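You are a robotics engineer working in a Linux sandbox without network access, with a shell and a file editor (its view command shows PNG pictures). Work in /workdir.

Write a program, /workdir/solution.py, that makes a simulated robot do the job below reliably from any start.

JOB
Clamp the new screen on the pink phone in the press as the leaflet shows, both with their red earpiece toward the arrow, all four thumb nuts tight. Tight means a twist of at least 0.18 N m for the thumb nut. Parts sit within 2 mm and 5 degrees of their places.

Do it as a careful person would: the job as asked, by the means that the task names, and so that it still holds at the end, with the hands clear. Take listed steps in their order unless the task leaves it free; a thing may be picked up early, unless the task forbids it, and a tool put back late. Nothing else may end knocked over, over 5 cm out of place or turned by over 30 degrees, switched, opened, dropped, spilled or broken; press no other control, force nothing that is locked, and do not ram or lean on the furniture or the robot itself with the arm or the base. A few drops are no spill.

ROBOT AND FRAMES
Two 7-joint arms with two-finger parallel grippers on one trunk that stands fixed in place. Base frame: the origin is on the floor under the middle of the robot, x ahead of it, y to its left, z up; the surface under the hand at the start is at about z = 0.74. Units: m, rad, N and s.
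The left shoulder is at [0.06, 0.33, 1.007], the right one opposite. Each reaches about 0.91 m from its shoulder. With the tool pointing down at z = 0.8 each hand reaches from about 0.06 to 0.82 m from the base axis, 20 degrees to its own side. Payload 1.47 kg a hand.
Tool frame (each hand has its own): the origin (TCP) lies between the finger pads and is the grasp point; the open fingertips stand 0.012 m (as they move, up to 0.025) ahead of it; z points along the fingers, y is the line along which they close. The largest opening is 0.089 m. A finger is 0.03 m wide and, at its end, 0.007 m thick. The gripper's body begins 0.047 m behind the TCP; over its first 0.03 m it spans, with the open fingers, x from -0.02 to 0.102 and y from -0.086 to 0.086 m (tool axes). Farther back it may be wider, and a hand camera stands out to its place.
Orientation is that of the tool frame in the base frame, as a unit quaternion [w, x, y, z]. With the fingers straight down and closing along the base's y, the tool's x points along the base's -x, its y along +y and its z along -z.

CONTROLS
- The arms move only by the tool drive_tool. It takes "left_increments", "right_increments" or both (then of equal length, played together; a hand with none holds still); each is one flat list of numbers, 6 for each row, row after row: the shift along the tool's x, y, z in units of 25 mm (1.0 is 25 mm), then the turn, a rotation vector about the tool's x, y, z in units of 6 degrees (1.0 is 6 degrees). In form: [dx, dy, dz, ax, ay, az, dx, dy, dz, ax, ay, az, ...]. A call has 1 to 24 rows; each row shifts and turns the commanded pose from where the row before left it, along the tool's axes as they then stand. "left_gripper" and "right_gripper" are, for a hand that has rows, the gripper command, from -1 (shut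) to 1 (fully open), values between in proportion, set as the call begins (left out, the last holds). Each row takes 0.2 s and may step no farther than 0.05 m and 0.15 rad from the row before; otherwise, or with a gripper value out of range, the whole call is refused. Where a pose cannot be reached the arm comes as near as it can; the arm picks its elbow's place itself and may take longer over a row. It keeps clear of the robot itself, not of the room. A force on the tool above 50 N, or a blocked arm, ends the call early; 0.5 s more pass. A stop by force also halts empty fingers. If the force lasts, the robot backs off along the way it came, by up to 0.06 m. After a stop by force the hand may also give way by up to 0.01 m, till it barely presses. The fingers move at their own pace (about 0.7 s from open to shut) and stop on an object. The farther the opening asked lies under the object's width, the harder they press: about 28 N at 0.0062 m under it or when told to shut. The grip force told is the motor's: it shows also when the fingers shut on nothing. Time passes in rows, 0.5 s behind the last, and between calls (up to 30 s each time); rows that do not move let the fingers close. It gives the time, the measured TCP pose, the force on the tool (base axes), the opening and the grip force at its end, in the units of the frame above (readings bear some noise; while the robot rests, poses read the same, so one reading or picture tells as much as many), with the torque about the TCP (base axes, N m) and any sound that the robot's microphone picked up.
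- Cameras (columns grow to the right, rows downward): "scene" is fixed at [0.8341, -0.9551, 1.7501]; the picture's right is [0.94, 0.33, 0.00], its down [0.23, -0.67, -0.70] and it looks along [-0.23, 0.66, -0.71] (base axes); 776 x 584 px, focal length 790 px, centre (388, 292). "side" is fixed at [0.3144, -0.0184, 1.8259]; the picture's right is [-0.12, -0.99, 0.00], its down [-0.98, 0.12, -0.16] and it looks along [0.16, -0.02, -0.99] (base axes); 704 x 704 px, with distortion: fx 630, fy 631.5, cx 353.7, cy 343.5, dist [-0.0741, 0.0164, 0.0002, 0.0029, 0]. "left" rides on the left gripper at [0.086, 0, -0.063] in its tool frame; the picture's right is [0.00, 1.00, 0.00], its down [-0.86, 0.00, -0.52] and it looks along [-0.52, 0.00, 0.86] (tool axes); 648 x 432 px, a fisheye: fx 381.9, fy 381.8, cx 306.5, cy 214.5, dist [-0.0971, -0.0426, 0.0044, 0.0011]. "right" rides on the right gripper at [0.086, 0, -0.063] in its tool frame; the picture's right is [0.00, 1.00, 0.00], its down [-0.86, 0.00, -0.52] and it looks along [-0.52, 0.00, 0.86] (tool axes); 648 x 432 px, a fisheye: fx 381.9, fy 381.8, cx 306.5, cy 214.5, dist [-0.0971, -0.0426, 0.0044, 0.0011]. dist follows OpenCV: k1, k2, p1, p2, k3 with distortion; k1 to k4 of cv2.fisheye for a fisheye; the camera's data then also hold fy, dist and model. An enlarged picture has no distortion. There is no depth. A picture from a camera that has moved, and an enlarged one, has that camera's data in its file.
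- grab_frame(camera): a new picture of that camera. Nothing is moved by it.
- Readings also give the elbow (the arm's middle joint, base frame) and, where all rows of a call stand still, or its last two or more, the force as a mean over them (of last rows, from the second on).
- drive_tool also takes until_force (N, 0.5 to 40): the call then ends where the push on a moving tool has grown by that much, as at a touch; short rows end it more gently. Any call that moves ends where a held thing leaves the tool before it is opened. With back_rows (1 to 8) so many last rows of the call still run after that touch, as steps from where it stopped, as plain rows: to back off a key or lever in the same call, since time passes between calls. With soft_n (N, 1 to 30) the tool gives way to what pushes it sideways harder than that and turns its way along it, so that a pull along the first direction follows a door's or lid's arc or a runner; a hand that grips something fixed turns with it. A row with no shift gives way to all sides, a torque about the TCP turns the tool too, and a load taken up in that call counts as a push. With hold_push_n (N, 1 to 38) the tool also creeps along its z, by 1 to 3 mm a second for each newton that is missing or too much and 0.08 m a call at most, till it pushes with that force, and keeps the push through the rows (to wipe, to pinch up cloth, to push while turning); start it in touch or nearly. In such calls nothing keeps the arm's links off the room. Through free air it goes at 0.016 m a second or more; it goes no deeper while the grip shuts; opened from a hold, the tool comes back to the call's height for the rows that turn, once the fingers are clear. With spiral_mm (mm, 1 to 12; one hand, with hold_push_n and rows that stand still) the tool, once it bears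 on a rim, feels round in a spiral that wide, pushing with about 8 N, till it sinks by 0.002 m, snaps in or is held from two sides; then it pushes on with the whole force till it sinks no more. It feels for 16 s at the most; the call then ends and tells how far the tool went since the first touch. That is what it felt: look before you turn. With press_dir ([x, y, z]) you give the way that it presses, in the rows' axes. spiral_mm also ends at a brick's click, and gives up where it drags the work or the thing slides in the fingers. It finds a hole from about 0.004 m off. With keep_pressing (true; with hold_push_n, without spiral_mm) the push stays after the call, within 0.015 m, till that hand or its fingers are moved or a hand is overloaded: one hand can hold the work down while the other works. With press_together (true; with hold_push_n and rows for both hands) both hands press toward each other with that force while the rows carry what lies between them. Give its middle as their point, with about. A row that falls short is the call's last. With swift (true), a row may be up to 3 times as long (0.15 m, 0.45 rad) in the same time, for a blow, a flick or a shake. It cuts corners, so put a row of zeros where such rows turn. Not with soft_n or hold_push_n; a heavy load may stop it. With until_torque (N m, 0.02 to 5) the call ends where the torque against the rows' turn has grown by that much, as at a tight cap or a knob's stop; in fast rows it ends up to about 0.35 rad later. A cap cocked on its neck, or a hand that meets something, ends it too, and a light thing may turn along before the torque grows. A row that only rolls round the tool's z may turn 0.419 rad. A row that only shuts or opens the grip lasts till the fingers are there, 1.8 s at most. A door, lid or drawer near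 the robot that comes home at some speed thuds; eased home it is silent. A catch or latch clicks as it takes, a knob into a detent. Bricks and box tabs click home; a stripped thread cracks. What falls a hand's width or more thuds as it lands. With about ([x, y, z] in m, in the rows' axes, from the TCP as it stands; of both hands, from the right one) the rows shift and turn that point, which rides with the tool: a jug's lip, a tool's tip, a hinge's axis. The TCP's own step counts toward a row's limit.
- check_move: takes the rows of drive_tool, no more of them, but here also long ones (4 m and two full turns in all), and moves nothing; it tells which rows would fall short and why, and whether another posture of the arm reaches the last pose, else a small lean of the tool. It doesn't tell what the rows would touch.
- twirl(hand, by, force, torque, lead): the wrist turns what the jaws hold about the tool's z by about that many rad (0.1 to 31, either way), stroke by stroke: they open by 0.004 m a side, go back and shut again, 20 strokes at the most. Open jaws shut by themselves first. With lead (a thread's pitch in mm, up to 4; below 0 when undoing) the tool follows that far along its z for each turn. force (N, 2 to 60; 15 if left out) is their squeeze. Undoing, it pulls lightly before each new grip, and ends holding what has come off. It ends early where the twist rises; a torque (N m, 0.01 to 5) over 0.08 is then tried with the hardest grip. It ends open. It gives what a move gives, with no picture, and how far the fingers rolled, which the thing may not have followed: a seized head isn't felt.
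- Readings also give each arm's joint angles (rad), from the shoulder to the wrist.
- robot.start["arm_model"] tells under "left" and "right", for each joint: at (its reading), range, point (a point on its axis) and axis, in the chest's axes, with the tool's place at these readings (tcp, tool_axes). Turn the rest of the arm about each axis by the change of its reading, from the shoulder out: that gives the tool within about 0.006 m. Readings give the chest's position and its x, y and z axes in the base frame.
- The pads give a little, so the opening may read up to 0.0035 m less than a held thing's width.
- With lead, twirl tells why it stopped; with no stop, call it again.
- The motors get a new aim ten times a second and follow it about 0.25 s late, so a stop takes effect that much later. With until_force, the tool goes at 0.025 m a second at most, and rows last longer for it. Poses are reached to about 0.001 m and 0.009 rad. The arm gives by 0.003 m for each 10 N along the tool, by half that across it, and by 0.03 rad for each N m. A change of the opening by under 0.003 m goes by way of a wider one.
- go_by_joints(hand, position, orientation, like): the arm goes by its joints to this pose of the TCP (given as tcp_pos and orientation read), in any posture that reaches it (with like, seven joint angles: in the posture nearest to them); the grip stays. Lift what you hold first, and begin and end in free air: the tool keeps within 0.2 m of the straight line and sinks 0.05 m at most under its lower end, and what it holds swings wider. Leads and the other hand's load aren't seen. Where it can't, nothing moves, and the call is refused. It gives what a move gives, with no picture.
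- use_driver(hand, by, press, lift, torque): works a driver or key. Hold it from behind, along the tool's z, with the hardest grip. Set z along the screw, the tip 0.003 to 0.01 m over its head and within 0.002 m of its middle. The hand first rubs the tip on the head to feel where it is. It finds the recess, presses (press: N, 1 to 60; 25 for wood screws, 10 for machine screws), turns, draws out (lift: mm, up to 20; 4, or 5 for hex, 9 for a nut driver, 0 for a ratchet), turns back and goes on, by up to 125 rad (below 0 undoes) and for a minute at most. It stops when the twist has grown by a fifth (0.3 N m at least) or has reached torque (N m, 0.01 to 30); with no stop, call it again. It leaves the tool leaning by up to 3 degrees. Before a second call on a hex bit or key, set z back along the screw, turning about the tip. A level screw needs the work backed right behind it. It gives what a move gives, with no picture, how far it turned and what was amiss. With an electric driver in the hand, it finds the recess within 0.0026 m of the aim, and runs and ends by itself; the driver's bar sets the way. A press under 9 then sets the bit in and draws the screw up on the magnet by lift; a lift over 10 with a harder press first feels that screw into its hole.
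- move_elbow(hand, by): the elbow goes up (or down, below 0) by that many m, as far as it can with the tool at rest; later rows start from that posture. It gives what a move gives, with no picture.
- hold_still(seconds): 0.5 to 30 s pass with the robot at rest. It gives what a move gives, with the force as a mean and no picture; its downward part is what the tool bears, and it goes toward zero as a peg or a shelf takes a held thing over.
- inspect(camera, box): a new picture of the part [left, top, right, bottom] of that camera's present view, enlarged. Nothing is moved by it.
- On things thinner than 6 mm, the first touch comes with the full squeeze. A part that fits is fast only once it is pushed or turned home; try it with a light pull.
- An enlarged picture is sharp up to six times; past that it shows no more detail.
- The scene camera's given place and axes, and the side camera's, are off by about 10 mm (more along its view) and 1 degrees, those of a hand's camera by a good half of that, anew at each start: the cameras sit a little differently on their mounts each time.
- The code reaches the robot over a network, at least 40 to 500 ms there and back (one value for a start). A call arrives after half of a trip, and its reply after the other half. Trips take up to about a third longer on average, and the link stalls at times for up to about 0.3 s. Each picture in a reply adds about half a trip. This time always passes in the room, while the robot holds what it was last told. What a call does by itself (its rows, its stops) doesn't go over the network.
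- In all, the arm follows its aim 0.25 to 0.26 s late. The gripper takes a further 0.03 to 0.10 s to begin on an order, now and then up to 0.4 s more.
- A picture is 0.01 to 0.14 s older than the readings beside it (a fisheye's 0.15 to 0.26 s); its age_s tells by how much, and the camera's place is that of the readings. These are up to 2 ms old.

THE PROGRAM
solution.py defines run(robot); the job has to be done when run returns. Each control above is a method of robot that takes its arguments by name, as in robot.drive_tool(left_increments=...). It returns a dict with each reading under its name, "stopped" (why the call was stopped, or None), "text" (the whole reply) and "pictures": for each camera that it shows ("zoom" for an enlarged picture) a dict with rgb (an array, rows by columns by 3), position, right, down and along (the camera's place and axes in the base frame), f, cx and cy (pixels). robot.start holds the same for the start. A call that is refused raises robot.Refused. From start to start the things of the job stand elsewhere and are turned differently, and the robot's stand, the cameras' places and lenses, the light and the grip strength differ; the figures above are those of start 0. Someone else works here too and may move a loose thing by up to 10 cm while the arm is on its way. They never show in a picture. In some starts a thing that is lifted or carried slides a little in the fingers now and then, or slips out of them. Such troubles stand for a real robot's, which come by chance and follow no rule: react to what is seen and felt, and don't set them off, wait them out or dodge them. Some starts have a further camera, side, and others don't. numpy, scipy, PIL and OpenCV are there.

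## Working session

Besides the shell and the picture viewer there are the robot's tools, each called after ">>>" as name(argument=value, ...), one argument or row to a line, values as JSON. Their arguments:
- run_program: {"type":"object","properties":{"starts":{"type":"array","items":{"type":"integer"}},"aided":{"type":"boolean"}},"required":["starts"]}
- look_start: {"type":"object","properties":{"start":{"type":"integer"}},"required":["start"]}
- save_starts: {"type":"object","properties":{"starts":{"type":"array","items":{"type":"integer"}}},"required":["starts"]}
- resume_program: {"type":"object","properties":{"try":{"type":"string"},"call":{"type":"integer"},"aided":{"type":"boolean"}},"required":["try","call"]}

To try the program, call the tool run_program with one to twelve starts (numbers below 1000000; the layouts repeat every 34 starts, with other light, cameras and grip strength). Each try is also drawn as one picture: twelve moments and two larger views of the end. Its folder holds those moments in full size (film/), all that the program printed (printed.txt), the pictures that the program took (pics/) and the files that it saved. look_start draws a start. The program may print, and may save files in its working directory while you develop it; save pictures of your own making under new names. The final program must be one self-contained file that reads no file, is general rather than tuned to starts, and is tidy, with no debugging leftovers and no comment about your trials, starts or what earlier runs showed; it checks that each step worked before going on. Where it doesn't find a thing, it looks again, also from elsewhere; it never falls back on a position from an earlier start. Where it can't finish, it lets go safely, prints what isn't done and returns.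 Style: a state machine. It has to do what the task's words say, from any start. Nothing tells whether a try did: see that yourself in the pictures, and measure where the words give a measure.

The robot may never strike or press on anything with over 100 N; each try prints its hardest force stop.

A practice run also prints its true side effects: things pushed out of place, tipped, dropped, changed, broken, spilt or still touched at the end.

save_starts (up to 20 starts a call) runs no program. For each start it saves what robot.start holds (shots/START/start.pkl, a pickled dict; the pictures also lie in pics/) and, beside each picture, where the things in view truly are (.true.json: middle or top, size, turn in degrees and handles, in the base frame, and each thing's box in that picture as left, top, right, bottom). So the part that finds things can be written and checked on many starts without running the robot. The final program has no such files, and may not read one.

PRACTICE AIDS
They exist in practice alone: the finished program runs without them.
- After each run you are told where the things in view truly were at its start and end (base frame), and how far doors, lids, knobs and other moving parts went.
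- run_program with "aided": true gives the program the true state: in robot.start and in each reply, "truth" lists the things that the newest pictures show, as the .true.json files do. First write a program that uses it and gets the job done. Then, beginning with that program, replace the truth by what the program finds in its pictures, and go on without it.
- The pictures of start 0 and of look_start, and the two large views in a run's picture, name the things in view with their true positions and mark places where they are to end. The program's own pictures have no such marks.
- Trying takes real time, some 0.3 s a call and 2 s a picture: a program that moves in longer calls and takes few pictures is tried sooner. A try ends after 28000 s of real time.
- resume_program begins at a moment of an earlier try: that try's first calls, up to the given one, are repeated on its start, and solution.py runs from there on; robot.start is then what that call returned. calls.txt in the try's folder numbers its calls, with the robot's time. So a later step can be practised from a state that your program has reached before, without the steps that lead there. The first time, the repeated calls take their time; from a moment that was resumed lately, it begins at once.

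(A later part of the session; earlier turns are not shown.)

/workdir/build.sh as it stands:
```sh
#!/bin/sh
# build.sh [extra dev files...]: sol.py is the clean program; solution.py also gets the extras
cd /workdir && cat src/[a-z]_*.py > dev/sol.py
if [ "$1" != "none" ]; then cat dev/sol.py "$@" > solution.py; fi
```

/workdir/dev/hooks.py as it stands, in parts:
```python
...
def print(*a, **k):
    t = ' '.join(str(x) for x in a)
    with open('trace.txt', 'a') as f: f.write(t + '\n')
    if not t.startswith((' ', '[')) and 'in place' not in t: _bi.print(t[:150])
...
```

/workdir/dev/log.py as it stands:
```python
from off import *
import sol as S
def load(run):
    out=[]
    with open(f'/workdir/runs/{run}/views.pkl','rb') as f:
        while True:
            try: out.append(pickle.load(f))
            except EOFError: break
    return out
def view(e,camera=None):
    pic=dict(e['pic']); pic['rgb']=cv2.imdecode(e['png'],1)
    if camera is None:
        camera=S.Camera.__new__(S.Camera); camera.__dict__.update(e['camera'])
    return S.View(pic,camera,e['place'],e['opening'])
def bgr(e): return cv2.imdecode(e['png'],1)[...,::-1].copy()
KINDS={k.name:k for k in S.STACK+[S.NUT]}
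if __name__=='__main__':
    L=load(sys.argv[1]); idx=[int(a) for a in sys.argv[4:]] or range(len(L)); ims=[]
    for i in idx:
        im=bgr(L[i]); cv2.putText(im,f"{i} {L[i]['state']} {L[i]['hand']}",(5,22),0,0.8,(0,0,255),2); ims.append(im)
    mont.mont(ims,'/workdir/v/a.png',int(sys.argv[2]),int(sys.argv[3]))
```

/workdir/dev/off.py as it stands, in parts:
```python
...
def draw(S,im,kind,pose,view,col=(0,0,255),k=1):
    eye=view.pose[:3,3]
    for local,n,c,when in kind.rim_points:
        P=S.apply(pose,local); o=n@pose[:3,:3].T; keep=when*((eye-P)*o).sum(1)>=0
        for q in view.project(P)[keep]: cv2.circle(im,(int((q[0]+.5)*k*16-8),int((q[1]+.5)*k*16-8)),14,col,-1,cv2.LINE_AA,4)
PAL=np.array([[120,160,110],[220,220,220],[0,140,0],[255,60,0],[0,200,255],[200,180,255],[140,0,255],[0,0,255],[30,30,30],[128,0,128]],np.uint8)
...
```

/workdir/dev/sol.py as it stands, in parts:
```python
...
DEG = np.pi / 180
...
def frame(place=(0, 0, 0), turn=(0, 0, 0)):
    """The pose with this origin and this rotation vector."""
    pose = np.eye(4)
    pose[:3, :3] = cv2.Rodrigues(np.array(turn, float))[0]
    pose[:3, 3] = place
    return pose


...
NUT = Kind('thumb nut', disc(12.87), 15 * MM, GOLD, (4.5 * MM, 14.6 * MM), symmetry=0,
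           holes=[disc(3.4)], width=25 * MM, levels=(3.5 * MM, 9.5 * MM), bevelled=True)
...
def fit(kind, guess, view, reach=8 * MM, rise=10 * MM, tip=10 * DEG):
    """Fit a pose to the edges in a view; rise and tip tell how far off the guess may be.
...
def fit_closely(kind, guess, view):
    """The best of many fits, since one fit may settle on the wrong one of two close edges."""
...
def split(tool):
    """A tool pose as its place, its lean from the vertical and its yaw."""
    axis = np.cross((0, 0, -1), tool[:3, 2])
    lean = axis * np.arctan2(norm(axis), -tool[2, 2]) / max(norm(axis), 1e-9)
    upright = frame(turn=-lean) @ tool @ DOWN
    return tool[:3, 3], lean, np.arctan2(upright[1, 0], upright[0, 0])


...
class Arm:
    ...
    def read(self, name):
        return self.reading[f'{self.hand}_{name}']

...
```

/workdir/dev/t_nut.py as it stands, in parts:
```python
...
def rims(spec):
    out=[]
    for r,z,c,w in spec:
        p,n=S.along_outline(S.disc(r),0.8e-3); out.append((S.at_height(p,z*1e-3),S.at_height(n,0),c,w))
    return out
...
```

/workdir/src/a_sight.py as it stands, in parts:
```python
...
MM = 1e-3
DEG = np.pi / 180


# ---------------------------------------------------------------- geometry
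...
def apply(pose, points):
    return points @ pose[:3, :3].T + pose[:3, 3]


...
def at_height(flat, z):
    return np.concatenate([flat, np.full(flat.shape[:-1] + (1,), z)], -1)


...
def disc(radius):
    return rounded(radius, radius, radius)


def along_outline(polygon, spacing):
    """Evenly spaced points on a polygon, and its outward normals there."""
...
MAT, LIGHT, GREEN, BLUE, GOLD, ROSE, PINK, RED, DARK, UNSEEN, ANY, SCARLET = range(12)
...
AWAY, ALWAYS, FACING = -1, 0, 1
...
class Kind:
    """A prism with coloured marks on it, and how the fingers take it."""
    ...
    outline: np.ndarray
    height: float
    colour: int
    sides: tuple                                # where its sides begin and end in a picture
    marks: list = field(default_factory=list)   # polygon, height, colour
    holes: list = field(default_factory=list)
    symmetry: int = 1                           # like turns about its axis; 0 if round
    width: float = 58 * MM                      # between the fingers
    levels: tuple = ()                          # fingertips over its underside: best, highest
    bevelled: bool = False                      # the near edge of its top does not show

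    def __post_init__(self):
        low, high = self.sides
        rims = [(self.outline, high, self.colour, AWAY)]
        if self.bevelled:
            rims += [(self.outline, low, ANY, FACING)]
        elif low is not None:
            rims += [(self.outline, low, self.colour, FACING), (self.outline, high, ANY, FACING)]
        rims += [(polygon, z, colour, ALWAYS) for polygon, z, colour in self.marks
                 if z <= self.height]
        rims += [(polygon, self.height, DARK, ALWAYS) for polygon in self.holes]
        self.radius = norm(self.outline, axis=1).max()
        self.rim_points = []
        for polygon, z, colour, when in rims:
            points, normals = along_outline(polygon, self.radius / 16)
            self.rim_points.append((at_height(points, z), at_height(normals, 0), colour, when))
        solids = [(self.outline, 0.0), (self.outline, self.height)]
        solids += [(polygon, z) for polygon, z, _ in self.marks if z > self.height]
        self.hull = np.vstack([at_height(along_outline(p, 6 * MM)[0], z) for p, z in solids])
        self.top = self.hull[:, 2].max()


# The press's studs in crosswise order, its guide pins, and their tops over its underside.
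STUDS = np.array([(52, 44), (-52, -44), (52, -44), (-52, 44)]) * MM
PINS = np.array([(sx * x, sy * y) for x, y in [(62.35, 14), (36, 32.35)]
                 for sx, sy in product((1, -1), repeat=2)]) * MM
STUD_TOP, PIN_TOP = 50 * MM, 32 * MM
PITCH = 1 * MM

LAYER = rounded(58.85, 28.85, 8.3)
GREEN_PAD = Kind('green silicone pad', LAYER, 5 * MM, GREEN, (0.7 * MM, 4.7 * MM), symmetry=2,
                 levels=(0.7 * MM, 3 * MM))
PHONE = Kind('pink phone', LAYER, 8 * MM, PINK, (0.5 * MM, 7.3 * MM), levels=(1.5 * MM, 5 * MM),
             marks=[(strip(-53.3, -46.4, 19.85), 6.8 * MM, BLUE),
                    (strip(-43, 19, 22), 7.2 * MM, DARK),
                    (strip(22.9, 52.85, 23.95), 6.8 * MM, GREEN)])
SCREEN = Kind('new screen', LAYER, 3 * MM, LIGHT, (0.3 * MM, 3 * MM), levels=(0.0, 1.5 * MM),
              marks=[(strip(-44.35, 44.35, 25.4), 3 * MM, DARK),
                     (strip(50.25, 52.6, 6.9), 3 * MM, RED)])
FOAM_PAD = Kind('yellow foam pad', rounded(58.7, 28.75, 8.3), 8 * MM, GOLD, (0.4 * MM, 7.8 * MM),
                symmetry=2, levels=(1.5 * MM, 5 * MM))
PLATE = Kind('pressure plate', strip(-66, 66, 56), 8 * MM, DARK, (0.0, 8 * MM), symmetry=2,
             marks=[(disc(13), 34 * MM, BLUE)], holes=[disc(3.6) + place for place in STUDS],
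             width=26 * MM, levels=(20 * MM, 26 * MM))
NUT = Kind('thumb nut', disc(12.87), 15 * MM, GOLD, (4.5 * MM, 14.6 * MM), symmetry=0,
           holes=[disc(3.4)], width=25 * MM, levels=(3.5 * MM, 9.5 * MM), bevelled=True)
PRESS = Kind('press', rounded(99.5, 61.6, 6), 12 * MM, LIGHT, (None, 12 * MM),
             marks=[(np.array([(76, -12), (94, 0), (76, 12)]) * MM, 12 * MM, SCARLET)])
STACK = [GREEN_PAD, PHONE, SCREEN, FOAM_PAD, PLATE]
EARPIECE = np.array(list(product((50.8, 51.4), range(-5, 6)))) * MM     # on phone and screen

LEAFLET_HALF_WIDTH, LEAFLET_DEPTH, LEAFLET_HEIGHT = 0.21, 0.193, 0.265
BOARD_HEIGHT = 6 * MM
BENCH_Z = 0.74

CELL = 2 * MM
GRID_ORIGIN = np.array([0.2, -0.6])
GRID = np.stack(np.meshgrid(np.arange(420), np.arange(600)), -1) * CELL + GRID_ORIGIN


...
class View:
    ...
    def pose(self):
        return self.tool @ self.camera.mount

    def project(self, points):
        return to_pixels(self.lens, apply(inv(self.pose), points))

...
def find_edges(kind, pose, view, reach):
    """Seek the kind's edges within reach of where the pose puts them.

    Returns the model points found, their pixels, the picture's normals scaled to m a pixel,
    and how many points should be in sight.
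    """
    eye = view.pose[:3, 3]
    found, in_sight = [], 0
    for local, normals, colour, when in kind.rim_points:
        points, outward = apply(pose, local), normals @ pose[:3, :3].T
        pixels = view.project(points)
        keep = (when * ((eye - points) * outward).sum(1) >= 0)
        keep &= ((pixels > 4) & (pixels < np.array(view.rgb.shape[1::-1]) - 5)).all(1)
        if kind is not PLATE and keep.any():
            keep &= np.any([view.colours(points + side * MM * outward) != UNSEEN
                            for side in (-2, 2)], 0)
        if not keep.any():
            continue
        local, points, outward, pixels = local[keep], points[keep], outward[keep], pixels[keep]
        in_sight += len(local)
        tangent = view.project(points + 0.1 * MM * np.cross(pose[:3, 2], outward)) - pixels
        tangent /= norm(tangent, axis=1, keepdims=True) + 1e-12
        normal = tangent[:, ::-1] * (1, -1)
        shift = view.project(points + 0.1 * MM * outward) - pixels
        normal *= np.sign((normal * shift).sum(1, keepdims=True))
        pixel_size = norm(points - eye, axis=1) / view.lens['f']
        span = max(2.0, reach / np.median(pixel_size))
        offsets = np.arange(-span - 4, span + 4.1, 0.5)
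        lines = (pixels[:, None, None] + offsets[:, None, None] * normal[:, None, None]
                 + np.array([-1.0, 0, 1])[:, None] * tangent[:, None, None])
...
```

View /workdir/v/a.png

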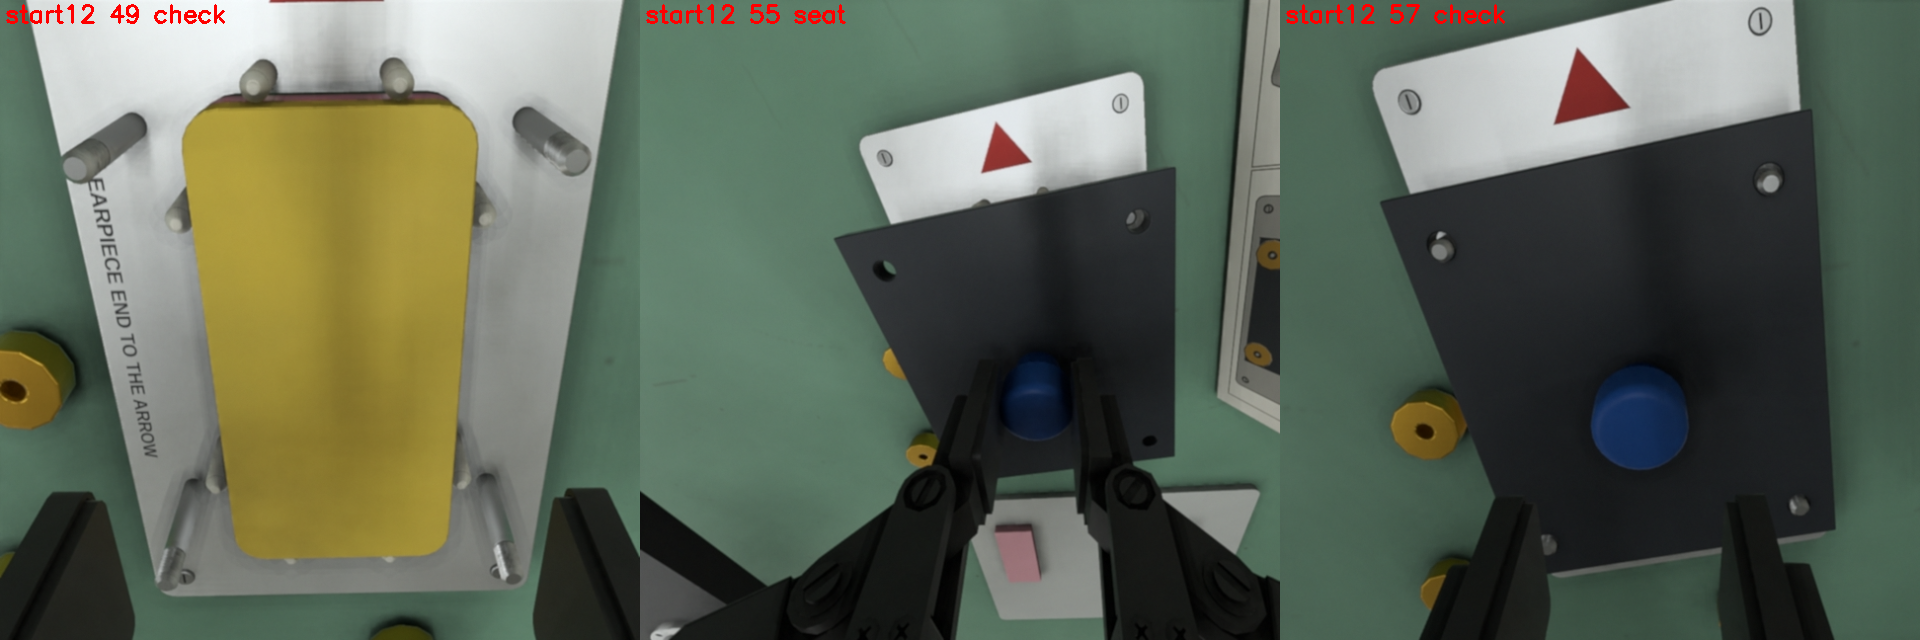

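```bash
cd /workdir && cp -r src src_v2 && python3 - <<'EOF'
p='src/a_sight.py'; s=open(p).read()
def rep(a,b,n=1):
    global s
    assert s.count(a)==n,(a,s.count(a))
    s=s.replace(a,b)
rep("""DEG = np.pi / 180
""","""DEG = np.pi / 180
UP = np.array([0.0, 0.0, 1.0])
""")
rep("""    levels: tuple = ()                          # fingertips over its underside: best, highest
    bevelled: bool = False                      # the near edge of its top does not show
""","""    levels: tuple = ()                          # fingertips over its underside: best, highest
""")
rep("""        if self.bevelled:
            rims += [(self.outline, low, ANY, FACING)]
        elif low is not None:
""","""        if low is not None:
""")
rep("""        self.rim_points = []
""","""        self.rims = []
""")
rep("""            self.rim_points.append((at_height(points, z), at_height(normals, 0), colour, when))
""","""            self.rims.append((at_height(points, z), at_height(normals, 0), colour, when))
""")
rep("""        self.top = self.hull[:, 2].max()
""","""        self.top = self.hull[:, 2].max()

    def edges(self, eye):
        \"\"\"The edges that show from a place: points, tangents, outward directions and colour.\"\"\"
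        for points, normals, colour, when in self.rims:
            keep = when * ((eye - points) * normals).sum(1) >= 0
            yield points[keep], np.cross(UP, normals[keep]), normals[keep], colour


class Nut(Kind):
    \"\"\"A wheel on a hub, which may lie any way up.\"\"\"
    hub, bore = 7.9 * MM, 3.4 * MM
    spokes = at_height(along_outline(disc(13), 0.8 * MM)[1], 0)

    def edges(self, eye):
        low, high = self.sides
        steep = (eye[2] - (low + high) / 2) / norm(eye)
        face, near, far = (UP, high, low) if steep > 0 else (-UP, low, high)
        rim, hub, bore = self.spokes, self.spokes[::2], self.spokes[::4]
        facing = rim @ eye > self.radius
        rings = [(rim[~facing], self.radius, near, face, GOLD),
                 (rim[facing], self.radius, far, -face, ANY),
                 (hub[(hub @ eye > self.hub) | (steep < 0)], self.hub, 0.2 * MM, -UP, ANY)]
        if abs(steep) > 0.35:
            rings.append((bore, self.bore, self.height * (steep > 0), 0 * UP, DARK))
        for normals, radius, z, outward, colour in rings:
            normals = normals[~self.hides(normals * radius + z * UP, eye)]
            yield normals * radius + z * UP, np.cross(UP, normals), normals + outward, colour
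        levels = np.linspace(low + MM, high - MM, int(12 * np.sqrt(1 - steep ** 2)))
        flanks = np.tile(rim[facing != np.roll(facing, 1)], (len(levels), 1))
        points = flanks * self.radius + np.resize(np.repeat(levels, 2), len(flanks))[:, None] * UP
        yield points, np.tile(UP, (len(points), 1)), flanks, ANY

    def hides(self, points, eye):
        rays = (eye - points) / norm(eye - points, axis=1, keepdims=True)
        steps = points + np.arange(2, 20, 2)[:, None, None] * MM * rays
        radius = np.where(steps[..., 2] > self.sides[0], self.radius, self.hub)
        return ((norm(steps[..., :2], axis=-1) < radius - 0.3 * MM)
                & (steps[..., 2] > 0.3 * MM) & (steps[..., 2] < self.sides[1])).any(0)
""")
rep("""NUT = Kind('thumb nut', disc(12.87), 15 * MM, GOLD, (4.5 * MM, 14.6 * MM), symmetry=0,
           holes=[disc(3.4)], width=25 * MM, levels=(3.5 * MM, 9.5 * MM), bevelled=True)
""","""NUT = Nut('thumb nut', disc(12.87), 15 * MM, GOLD, (4.4 * MM, 14.6 * MM), symmetry=0,
          width=25 * MM, levels=(3.5 * MM, 9.5 * MM))
""")
rep("""    for local, normals, colour, when in kind.rim_points:
        points, outward = apply(pose, local), normals @ pose[:3, :3].T
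        pixels = view.project(points)
        keep = (when * ((eye - points) * outward).sum(1) >= 0)
        keep &= ((pixels > 4) & (pixels < np.array(view.rgb.shape[1::-1]) - 5)).all(1)
""","""    for local, tangents, normals, colour in kind.edges(apply(inv(pose), eye)):
        points, outward = apply(pose, local), normals @ pose[:3, :3].T
        pixels = view.project(points)
        keep = ((pixels > 4) & (pixels < np.array(view.rgb.shape[1::-1]) - 5)).all(1)
""")
rep("""        tangent = view.project(points + 0.1 * MM * np.cross(pose[:3, 2], outward)) - pixels
""","""        tangent = view.project(points + 0.1 * MM * tangents[keep] @ pose[:3, :3].T) - pixels
""")
open(p,'w').write(s)
EOF
./build.sh none; cd dev; sed -i 's/    for local,n,c,when in kind.rim_points:/    for local,t,n,c in kind.edges(S.apply(np.linalg.inv(pose),eye)):/; s/; o=n@pose\[:3,:3\].T; keep=when\*((eye-P)\*o).sum(1)>=0//; s/view.project(P)\[keep\]/view.project(P)/' off.py; grep -n "def draw" -A5 off.py
cat > mk_nuts.py <<'EOF'
# gather the logged enlarged views of nuts with the truth
from log import *
out=[]
for run in sorted(glob.glob('/workdir/runs/013_*')):
    run=run.split('/')[-1]
    for e in load(run):
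        if e['kind']=='thumb nut' and e['pic'].get('model')!='fisheye' and e['truth']:
            v=view(e); ray=v.pose[:3,2]; eye=v.pose[:3,3]
            nuts=[t for t in e['truth'] if 'nut' in t['name']]
            if not nuts: continue
            t=min(nuts,key=lambda t: np.linalg.norm(v.project(np.array(t['centre']))-np.array(v.rgb.shape[1::-1])/2))
            out.append(dict(run=run,e=e,t=t))
pickle.dump(out,open('nuts.pkl','wb')); print(len(out), sum(o['t']['tilt']>20 for o in out))
EOF
python3 mk_nuts.py; python3 - <<'EOF'
import pickle,numpy as np
st=pickle.load(open('/workdir/shots/0/start.pkl','rb')); m=st['arm_model']['right']
np.set_printoptions(suppress=True,precision=3)
for k in m: print(k,np.array(m[k]).tolist())
EOF
```

```text
18:def draw(S,im,kind,pose,view,col=(0,0,255),k=1):
19-    eye=view.pose[:3,3]
20-    for local,t,n,c in kind.edges(S.apply(np.linalg.inv(pose),eye)):
21-        P=S.apply(pose,local)
22-        for q in view.project(P): cv2.circle(im,(int((q[0]+.5)*k*16-8),int((q[1]+.5)*k*16-8)),14,col,-1,cv2.LINE_AA,4)
23-PAL=np.array([[120,160,110],[220,220,220],[0,140,0],[255,60,0],[0,200,255],[200,180,255],[140,0,255],[0,0,255],[30,30,30],[128,0,128]],np.uint8)
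365 54
at [1.47794, -0.34121, -0.90356, 2.0827, -0.27751, 1.28561, -2.45777]
range [[-3.05433, 3.05433], [-2.02458, 2.05949], [-3.05433, 3.05433], [-0.05236, 3.15905], [-3.05433, 3.05433], [-1.65806, 3.10669], [-3.05433, 3.05433]]
point [[0.06, -0.33, 0.0], [0.06, -0.33, 0.0], [0.0509, -0.4276, 0.2761], [0.0948, -0.4009, 0.287], [0.3793, -0.1966, 0.2623], [0.3793, -0.1966, 0.2623], [0.4383, -0.1486, 0.1653]]
axis [[0.0, 0.0, 1.0], [-0.9957, 0.0926, 0.0], [-0.031, -0.3331, 0.9424], [-0.5476, 0.7944, 0.2628], [0.7442, 0.606, -0.281], [-0.6315, 0.7754, -0.0001], [0.0003, 0.0001, -1.0]]
slides [False, False, False, False, False, False, False]
tcp [0.4383, -0.1486, 0.0155]
tool_axes [[-1.0, 0.0003, -0.0003], [0.0003, 1.0, 0.0001], [0.0003, 0.0001, -1.0]]
```

```bash
cd /workdir/dev && cat > t_nut2.py <<'EOF'
from log import *
from itertools import product
MM=1e-3;DEG=np.pi/180
D=pickle.load(open('nuts.pkl','rb')); rng=np.random.default_rng(0)
def starts(middle):
    for tilt,yaw in [(0,0),(180,0),*product((30,60,90,120,150),range(0,360,45))]:
        yield S.frame(middle,(0,0,yaw*DEG))@S.frame(turn=(0,tilt*DEG,0))@S.frame((0,0,-S.NUT.height/2))
sel=[o for o in D if o['t']['tilt']>60]+[o for o in D if 20<o['t']['tilt']<=60][::4]+[o for o in D if o['t']['tilt']<=20][::22]
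sel=sel[int(sys.argv[1])::2]
for o in sel:
    e,t=o['e'],o['t']; v=view(e); t0=time.time()
    mid=np.array(t['centre'])+rng.normal(0,2*MM,3)
    R=sorted((S.fit(S.NUT,g,v,7*MM,tip=20*DEG) for g in starts(mid)),key=lambda r:-r[1])
    t1=time.time()
    p,sh=S.fit_closely(S.NUT,R[0][0],v)
    tl=lambda p: np.degrees(np.arccos(np.clip(p[2,2],-1,1)))
    rival=max([r for r in R if r[0][:3,2]@p[:3,2]<np.cos(20*DEG)],key=lambda r:r[1])
    print(o['run'][4:],e['n'],e['state'][:5],'true',t['tilt'],f'got {tl(p):.0f} first {R[0][1]:.2f} sh {sh:.2f} err',(S.apply(p,np.array([0,0,.0075]))-t['centre'])*1000,f'rival {tl(rival[0]):.0f} {rival[1]:.2f} {t1-t0:.1f}s','BAD' if abs(tl(p)-t['tilt'])>8 else '')
EOF
export OMP_NUM_THREADS=1; (python3 t_nut2.py 0 > /tmp/o0 2>&1 & python3 t_nut2.py 1 > /tmp/o1 2>&1; wait); cat /tmp/o0 /tmp/o1
```

```text
/workdir/dev/sol.py:168: RuntimeWarning: invalid value encountered in sqrt
  levels = np.linspace(low + MM, high - MM, int(12 * np.sqrt(1 - steep ** 2)))
Traceback (most recent call last):
  File "/workdir/dev/t_nut2.py", line 13, in <module>
    R=sorted((S.fit(S.NUT,g,v,7*MM,tip=20*DEG) for g in starts(mid)),key=lambda r:-r[1])
  File "/workdir/dev/t_nut2.py", line 13, in <genexpr>
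    R=sorted((S.fit(S.NUT,g,v,7*MM,tip=20*DEG) for g in starts(mid)),key=lambda r:-r[1])
              ~~~~~^^^^^^^^^^^^^^^^^^^^^^^^^^^
  File "/workdir/dev/sol.py", line 436, in fit
    edges = find_edges(kind, pose, view, span)
  File "/workdir/dev/sol.py", line 382, in find_edges
    for local, tangents, normals, colour in kind.edges(apply(inv(pose), eye)):
                                            ~~~~~~~~~~^^^^^^^^^^^^^^^^^^^^^^^
  File "/workdir/dev/sol.py", line 168, in edges
    levels = np.linspace(low + MM, high - MM, int(12 * np.sqrt(1 - steep ** 2)))
                                              ~~~^^^^^^^^^^^^^^^^^^^^^^^^^^^^^^
ValueError: cannot convert float NaN to integer
/workdir/dev/sol.py:168: RuntimeWarning: invalid value encountered in sqrt
  levels = np.linspace(low + MM, high - MM, int(12 * np.sqrt(1 - steep ** 2)))
Traceback (most recent call last):
  File "/workdir/dev/t_nut2.py", line 13, in <module>
    R=sorted((S.fit(S.NUT,g,v,7*MM,tip=20*DEG) for g in starts(mid)),key=lambda r:-r[1])
  File "/workdir/dev/t_nut2.py", line 13, in <genexpr>
    R=sorted((S.fit(S.NUT,g,v,7*MM,tip=20*DEG) for g in starts(mid)),key=lambda r:-r[1])
              ~~~~~^^^^^^^^^^^^^^^^^^^^^^^^^^^
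  File "/workdir/dev/sol.py", line 436, in fit
    edges = find_edges(kind, pose, view, span)
  File "/workdir/dev/sol.py", line 382, in find_edges
    for local, tangents, normals, colour in kind.edges(apply(inv(pose), eye)):
                                            ~~~~~~~~~~^^^^^^^^^^^^^^^^^^^^^^^
  File "/workdir/dev/sol.py", line 168, in edges
    levels = np.linspace(low + MM, high - MM, int(12 * np.sqrt(1 - steep ** 2)))
                                              ~~~^^^^^^^^^^^^^^^^^^^^^^^^^^^^^^
ValueError: cannot convert float NaN to integer
```

```bash
cd /workdir && python3 - <<'EOF'
p='src/a_sight.py'; s=open(p).read()
def rep(a,b,n=1):
    global s
    assert s.count(a)==n,(a,s.count(a))
    s=s.replace(a,b)
rep("""        steep = (eye[2] - (low + high) / 2) / norm(eye)
        face, near, far = (UP, high, low) if steep > 0 else (-UP, low, high)
""","""        elevation = np.arctan2(eye[2] - (low + high) / 2, norm(eye[:2]))
        above = elevation > 0
        face, near, far = (UP, high, low) if above else (-UP, low, high)
""")
rep("""(hub[(hub @ eye > self.hub) | (steep < 0)], self.hub, 0.2 * MM, -UP, ANY)]
        if abs(steep) > 0.35:
            rings.append((bore, self.bore, self.height * (steep > 0), 0 * UP, DARK))
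""","""(hub[hub @ eye > self.hub] if above else hub, self.hub, 0.2 * MM, -UP, ANY)]
        if abs(elevation) > 20 * DEG:
            rings.append((bore, self.bore, self.height * above, 0 * UP, DARK))
""")
rep("""        levels = np.linspace(low + MM, high - MM, int(12 * np.sqrt(1 - steep ** 2)))
        flanks = np.tile(rim[facing != np.roll(facing, 1)], (len(levels), 1))
        points = flanks * self.radius + np.resize(np.repeat(levels, 2), len(flanks))[:, None] * UP
        yield points, np.tile(UP, (len(points), 1)), flanks, ANY
""","""        flanks = rim[facing != np.roll(facing, 1)]
        levels = np.linspace(low + MM, high - MM, int(12 * np.cos(elevation)))
        normals = np.repeat(flanks, len(levels), 0)
        points = normals * self.radius + np.outer(np.tile(levels, len(flanks)), UP)
        yield points, np.tile(UP, (len(points), 1)), normals, ANY
""")
open(p,'w').write(s)
EOF
./build.sh none; cd dev; export OMP_NUM_THREADS=1; (python3 t_nut2.py 0 > /tmp/o0 2>&1 & python3 t_nut2.py 1 > /tmp/o1 2>&1; wait); cat /tmp/o0 /tmp/o1
```

```text
start11 82 appro true 180 got 180 first 0.91 sh 0.93 err [0.11 0.48 0.95] rival 58 0.69 4.1s 
start11 86 appro true 180 got 18 first 0.66 sh 0.67 err [-11.94   4.93 -21.76] rival 25 0.65 4.4s BAD
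start11 88 carry true 180 got 179 first 0.87 sh 0.86 err [-0.24 -0.38 -0.31] rival 3 0.78 4.9s 
start11 90 seat true 177 got 177 first 0.89 sh 0.88 err [-0.05  0.04  0.97] rival 0 0.83 4.7s 
start16 102 appro true 90 got 72 first 0.73 sh 0.74 err [-1.54  0.19 -2.36] rival 113 0.61 4.8s BAD
start16 108 appro true 90 got 91 first 0.80 sh 0.82 err [ 0.87 -0.28 -1.98] rival 93 0.66 5.2s 
start16 115 appro true 90 got 90 first 0.81 sh 0.81 err [ 0.28 -0.37  0.48] rival 36 0.68 4.8s 
start16 123 appro true 90 got 90 first 0.83 sh 0.84 err [ 0.48 -0.42  0.  ] rival 38 0.72 4.8s 
start16 128 appro true 90 got 90 first 0.81 sh 0.81 err [ 0.28 -0.48 -0.16] rival 34 0.72 5.3s 
start16 134 appro true 90 got 90 first 0.72 sh 0.71 err [ 1.25  0.35 -4.68] rival 97 0.64 5.1s 
start16 139 appro true 90 got 83 first 0.64 sh 0.68 err [ -0.04   1.08 -12.88] rival 101 0.60 4.8s 
start16 144 appro true 90 got 89 first 0.94 sh 0.95 err [ 0.35 -0.56  0.37] rival 114 0.78 4.8s 
start16 149 appro true 90 got 89 first 0.88 sh 0.88 err [ 0.56 -0.49  0.3 ] rival 138 0.57 4.8s 
start1 69 appro true 33 got 31 first 0.95 sh 0.95 err [ 0.85 -0.04 -1.49] rival 32 0.65 4.2s 
start1 84 carry true 33 got 33 first 0.92 sh 0.93 err [-0.39 -0.08 -1.51] rival 146 0.64 4.0s 
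start6 70 appro true 37 got 37 first 0.90 sh 0.90 err [-0.59 -0.39  0.37] rival 144 0.68 3.4s 
start8 107 appro true 28 got 28 first 0.97 sh 0.97 err [ 0.06  0.97 -2.12] rival 15 0.72 4.4s 
start1 113 seat true 1 got 0 first 0.88 sh 0.91 err [2.66 0.47 2.08] rival 178 0.63 3.4s 
start12 70 seat true 1 got 3 first 0.79 sh 0.84 err [ 0.45 -0.22  0.34] rival 92 0.66 2.9s 
start16 79 seat true 0 got 1 first 0.91 sh 0.90 err [-0.47 -0.08 -0.34] rival 89 0.63 3.0s 
start3 93 appro true 0 got 3 first 0.90 sh 0.91 err [-0.23 -0.04  0.21] rival 53 0.62 4.3s 
start5 65 carry true 1 got 1 first 0.97 sh 0.97 err [-1.25  0.17 -1.13] rival 179 0.61 3.7s 
start6 63 seat true 0 got 1 first 0.87 sh 0.89 err [-0.59 -0.7   0.34] rival 92 0.62 3.6s 
start8 75 appro true 0 got 0 first 0.97 sh 0.98 err [ 0.11 -0.29 -2.29] rival 30 0.72 4.3s 
start11 83 grasp true 180 got 180 first 0.89 sh 0.90 err [0.17 0.33 0.72] rival 18 0.71 4.3s 
start11 87 grasp true 180 got 180 first 0.90 sh 0.89 err [0.05 0.19 0.73] rival 17 0.74 4.6s 
start11 89 seat true 177 got 178 first 0.89 sh 0.88 err [-0.07  0.09 -0.53] rival 0 0.78 4.6s 
start11 91 check true 180 got 3 first 0.73 sh 0.75 err [-0.51 -0.15 -3.49] rival 22 0.64 4.3s BAD
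start16 106 appro true 90 got 33 first 0.70 sh 0.68 err [-2.03 -0.74 -3.19] rival 106 0.68 5.6s BAD
start16 111 appro true 90 got 91 first 0.82 sh 0.82 err [-0.15 -0.67 -1.05] rival 33 0.71 5.2s 
start16 119 appro true 90 got 90 first 0.81 sh 0.80 err [ 0.11 -0.23 -0.05] rival 35 0.68 5.4s 
start16 125 appro true 90 got 109 first 0.82 sh 0.82 err [ 1.14 -0.19 -2.28] rival 84 0.66 4.5s BAD
start16 132 appro true 90 got 90 first 0.83 sh 0.82 err [ 0.32 -0.45 -0.21] rival 40 0.68 5.1s 
start16 137 appro true 90 got 90 first 0.82 sh 0.82 err [ 0.16 -0.55  0.15] rival 39 0.70 5.3s 
start16 142 appro true 90 got 91 first 0.84 sh 0.82 err [ 0.73 -0.54  0.91] rival 42 0.69 4.6s 
start16 147 appro true 90 got 90 first 0.87 sh 0.90 err [-0.09 -0.45 -0.49] rival 54 0.65 4.4s 
start16 152 appro true 90 got 91 first 0.81 sh 0.85 err [-0.7  -0.51 -1.69] rival 30 0.74 4.9s 
start1 77 appro true 33 got 32 first 0.92 sh 0.94 err [ 0.09  0.39 -0.84] rival 71 0.62 4.2s 
start11 106 appro true 41 got 43 first 0.92 sh 0.91 err [-0.1   0.24 -0.45] rival 19 0.64 4.6s 
start6 99 appro true 43 got 42 first 0.98 sh 0.97 err [ 0.55  0.18 -1.92] rival 25 0.74 4.4s 
start1 86 appro true 0 got 1 first 0.94 sh 0.94 err [-0.43  0.16  0.21] rival 62 0.67 3.8s 
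start11 71 check true 0 got 3 first 0.88 sh 0.91 err [-0.26 -0.16 -0.16] rival 55 0.60 3.2s 
start12 94 check true 0 got 1 first 0.96 sh 0.96 err [ 0.3   0.41 -0.88] rival 51 0.67 4.1s 
start3 65 carry true 6 got 6 first 0.86 sh 0.86 err [-0.2  -0.38 -0.41] rival 86 0.63 3.3s 
start4 73 grasp true 0 got 0 first 0.94 sh 0.91 err [-0.26 -0.39 -0.24] rival 40 0.65 3.5s 
start5 90 seat true 1 got 1 first 0.86 sh 0.85 err [2.97 1.34 2.  ] rival 79 0.66 3.9s 
start6 106 grasp true 0 got 1 first 0.89 sh 0.96 err [ 0.43 -0.59  1.18] rival 69 0.61 4.0s 
start8 112 seat true 0 got 1 first 0.81 sh 0.82 err [-0.39 -0.26 -0.1 ] rival 81 0.66 4.2s 
```

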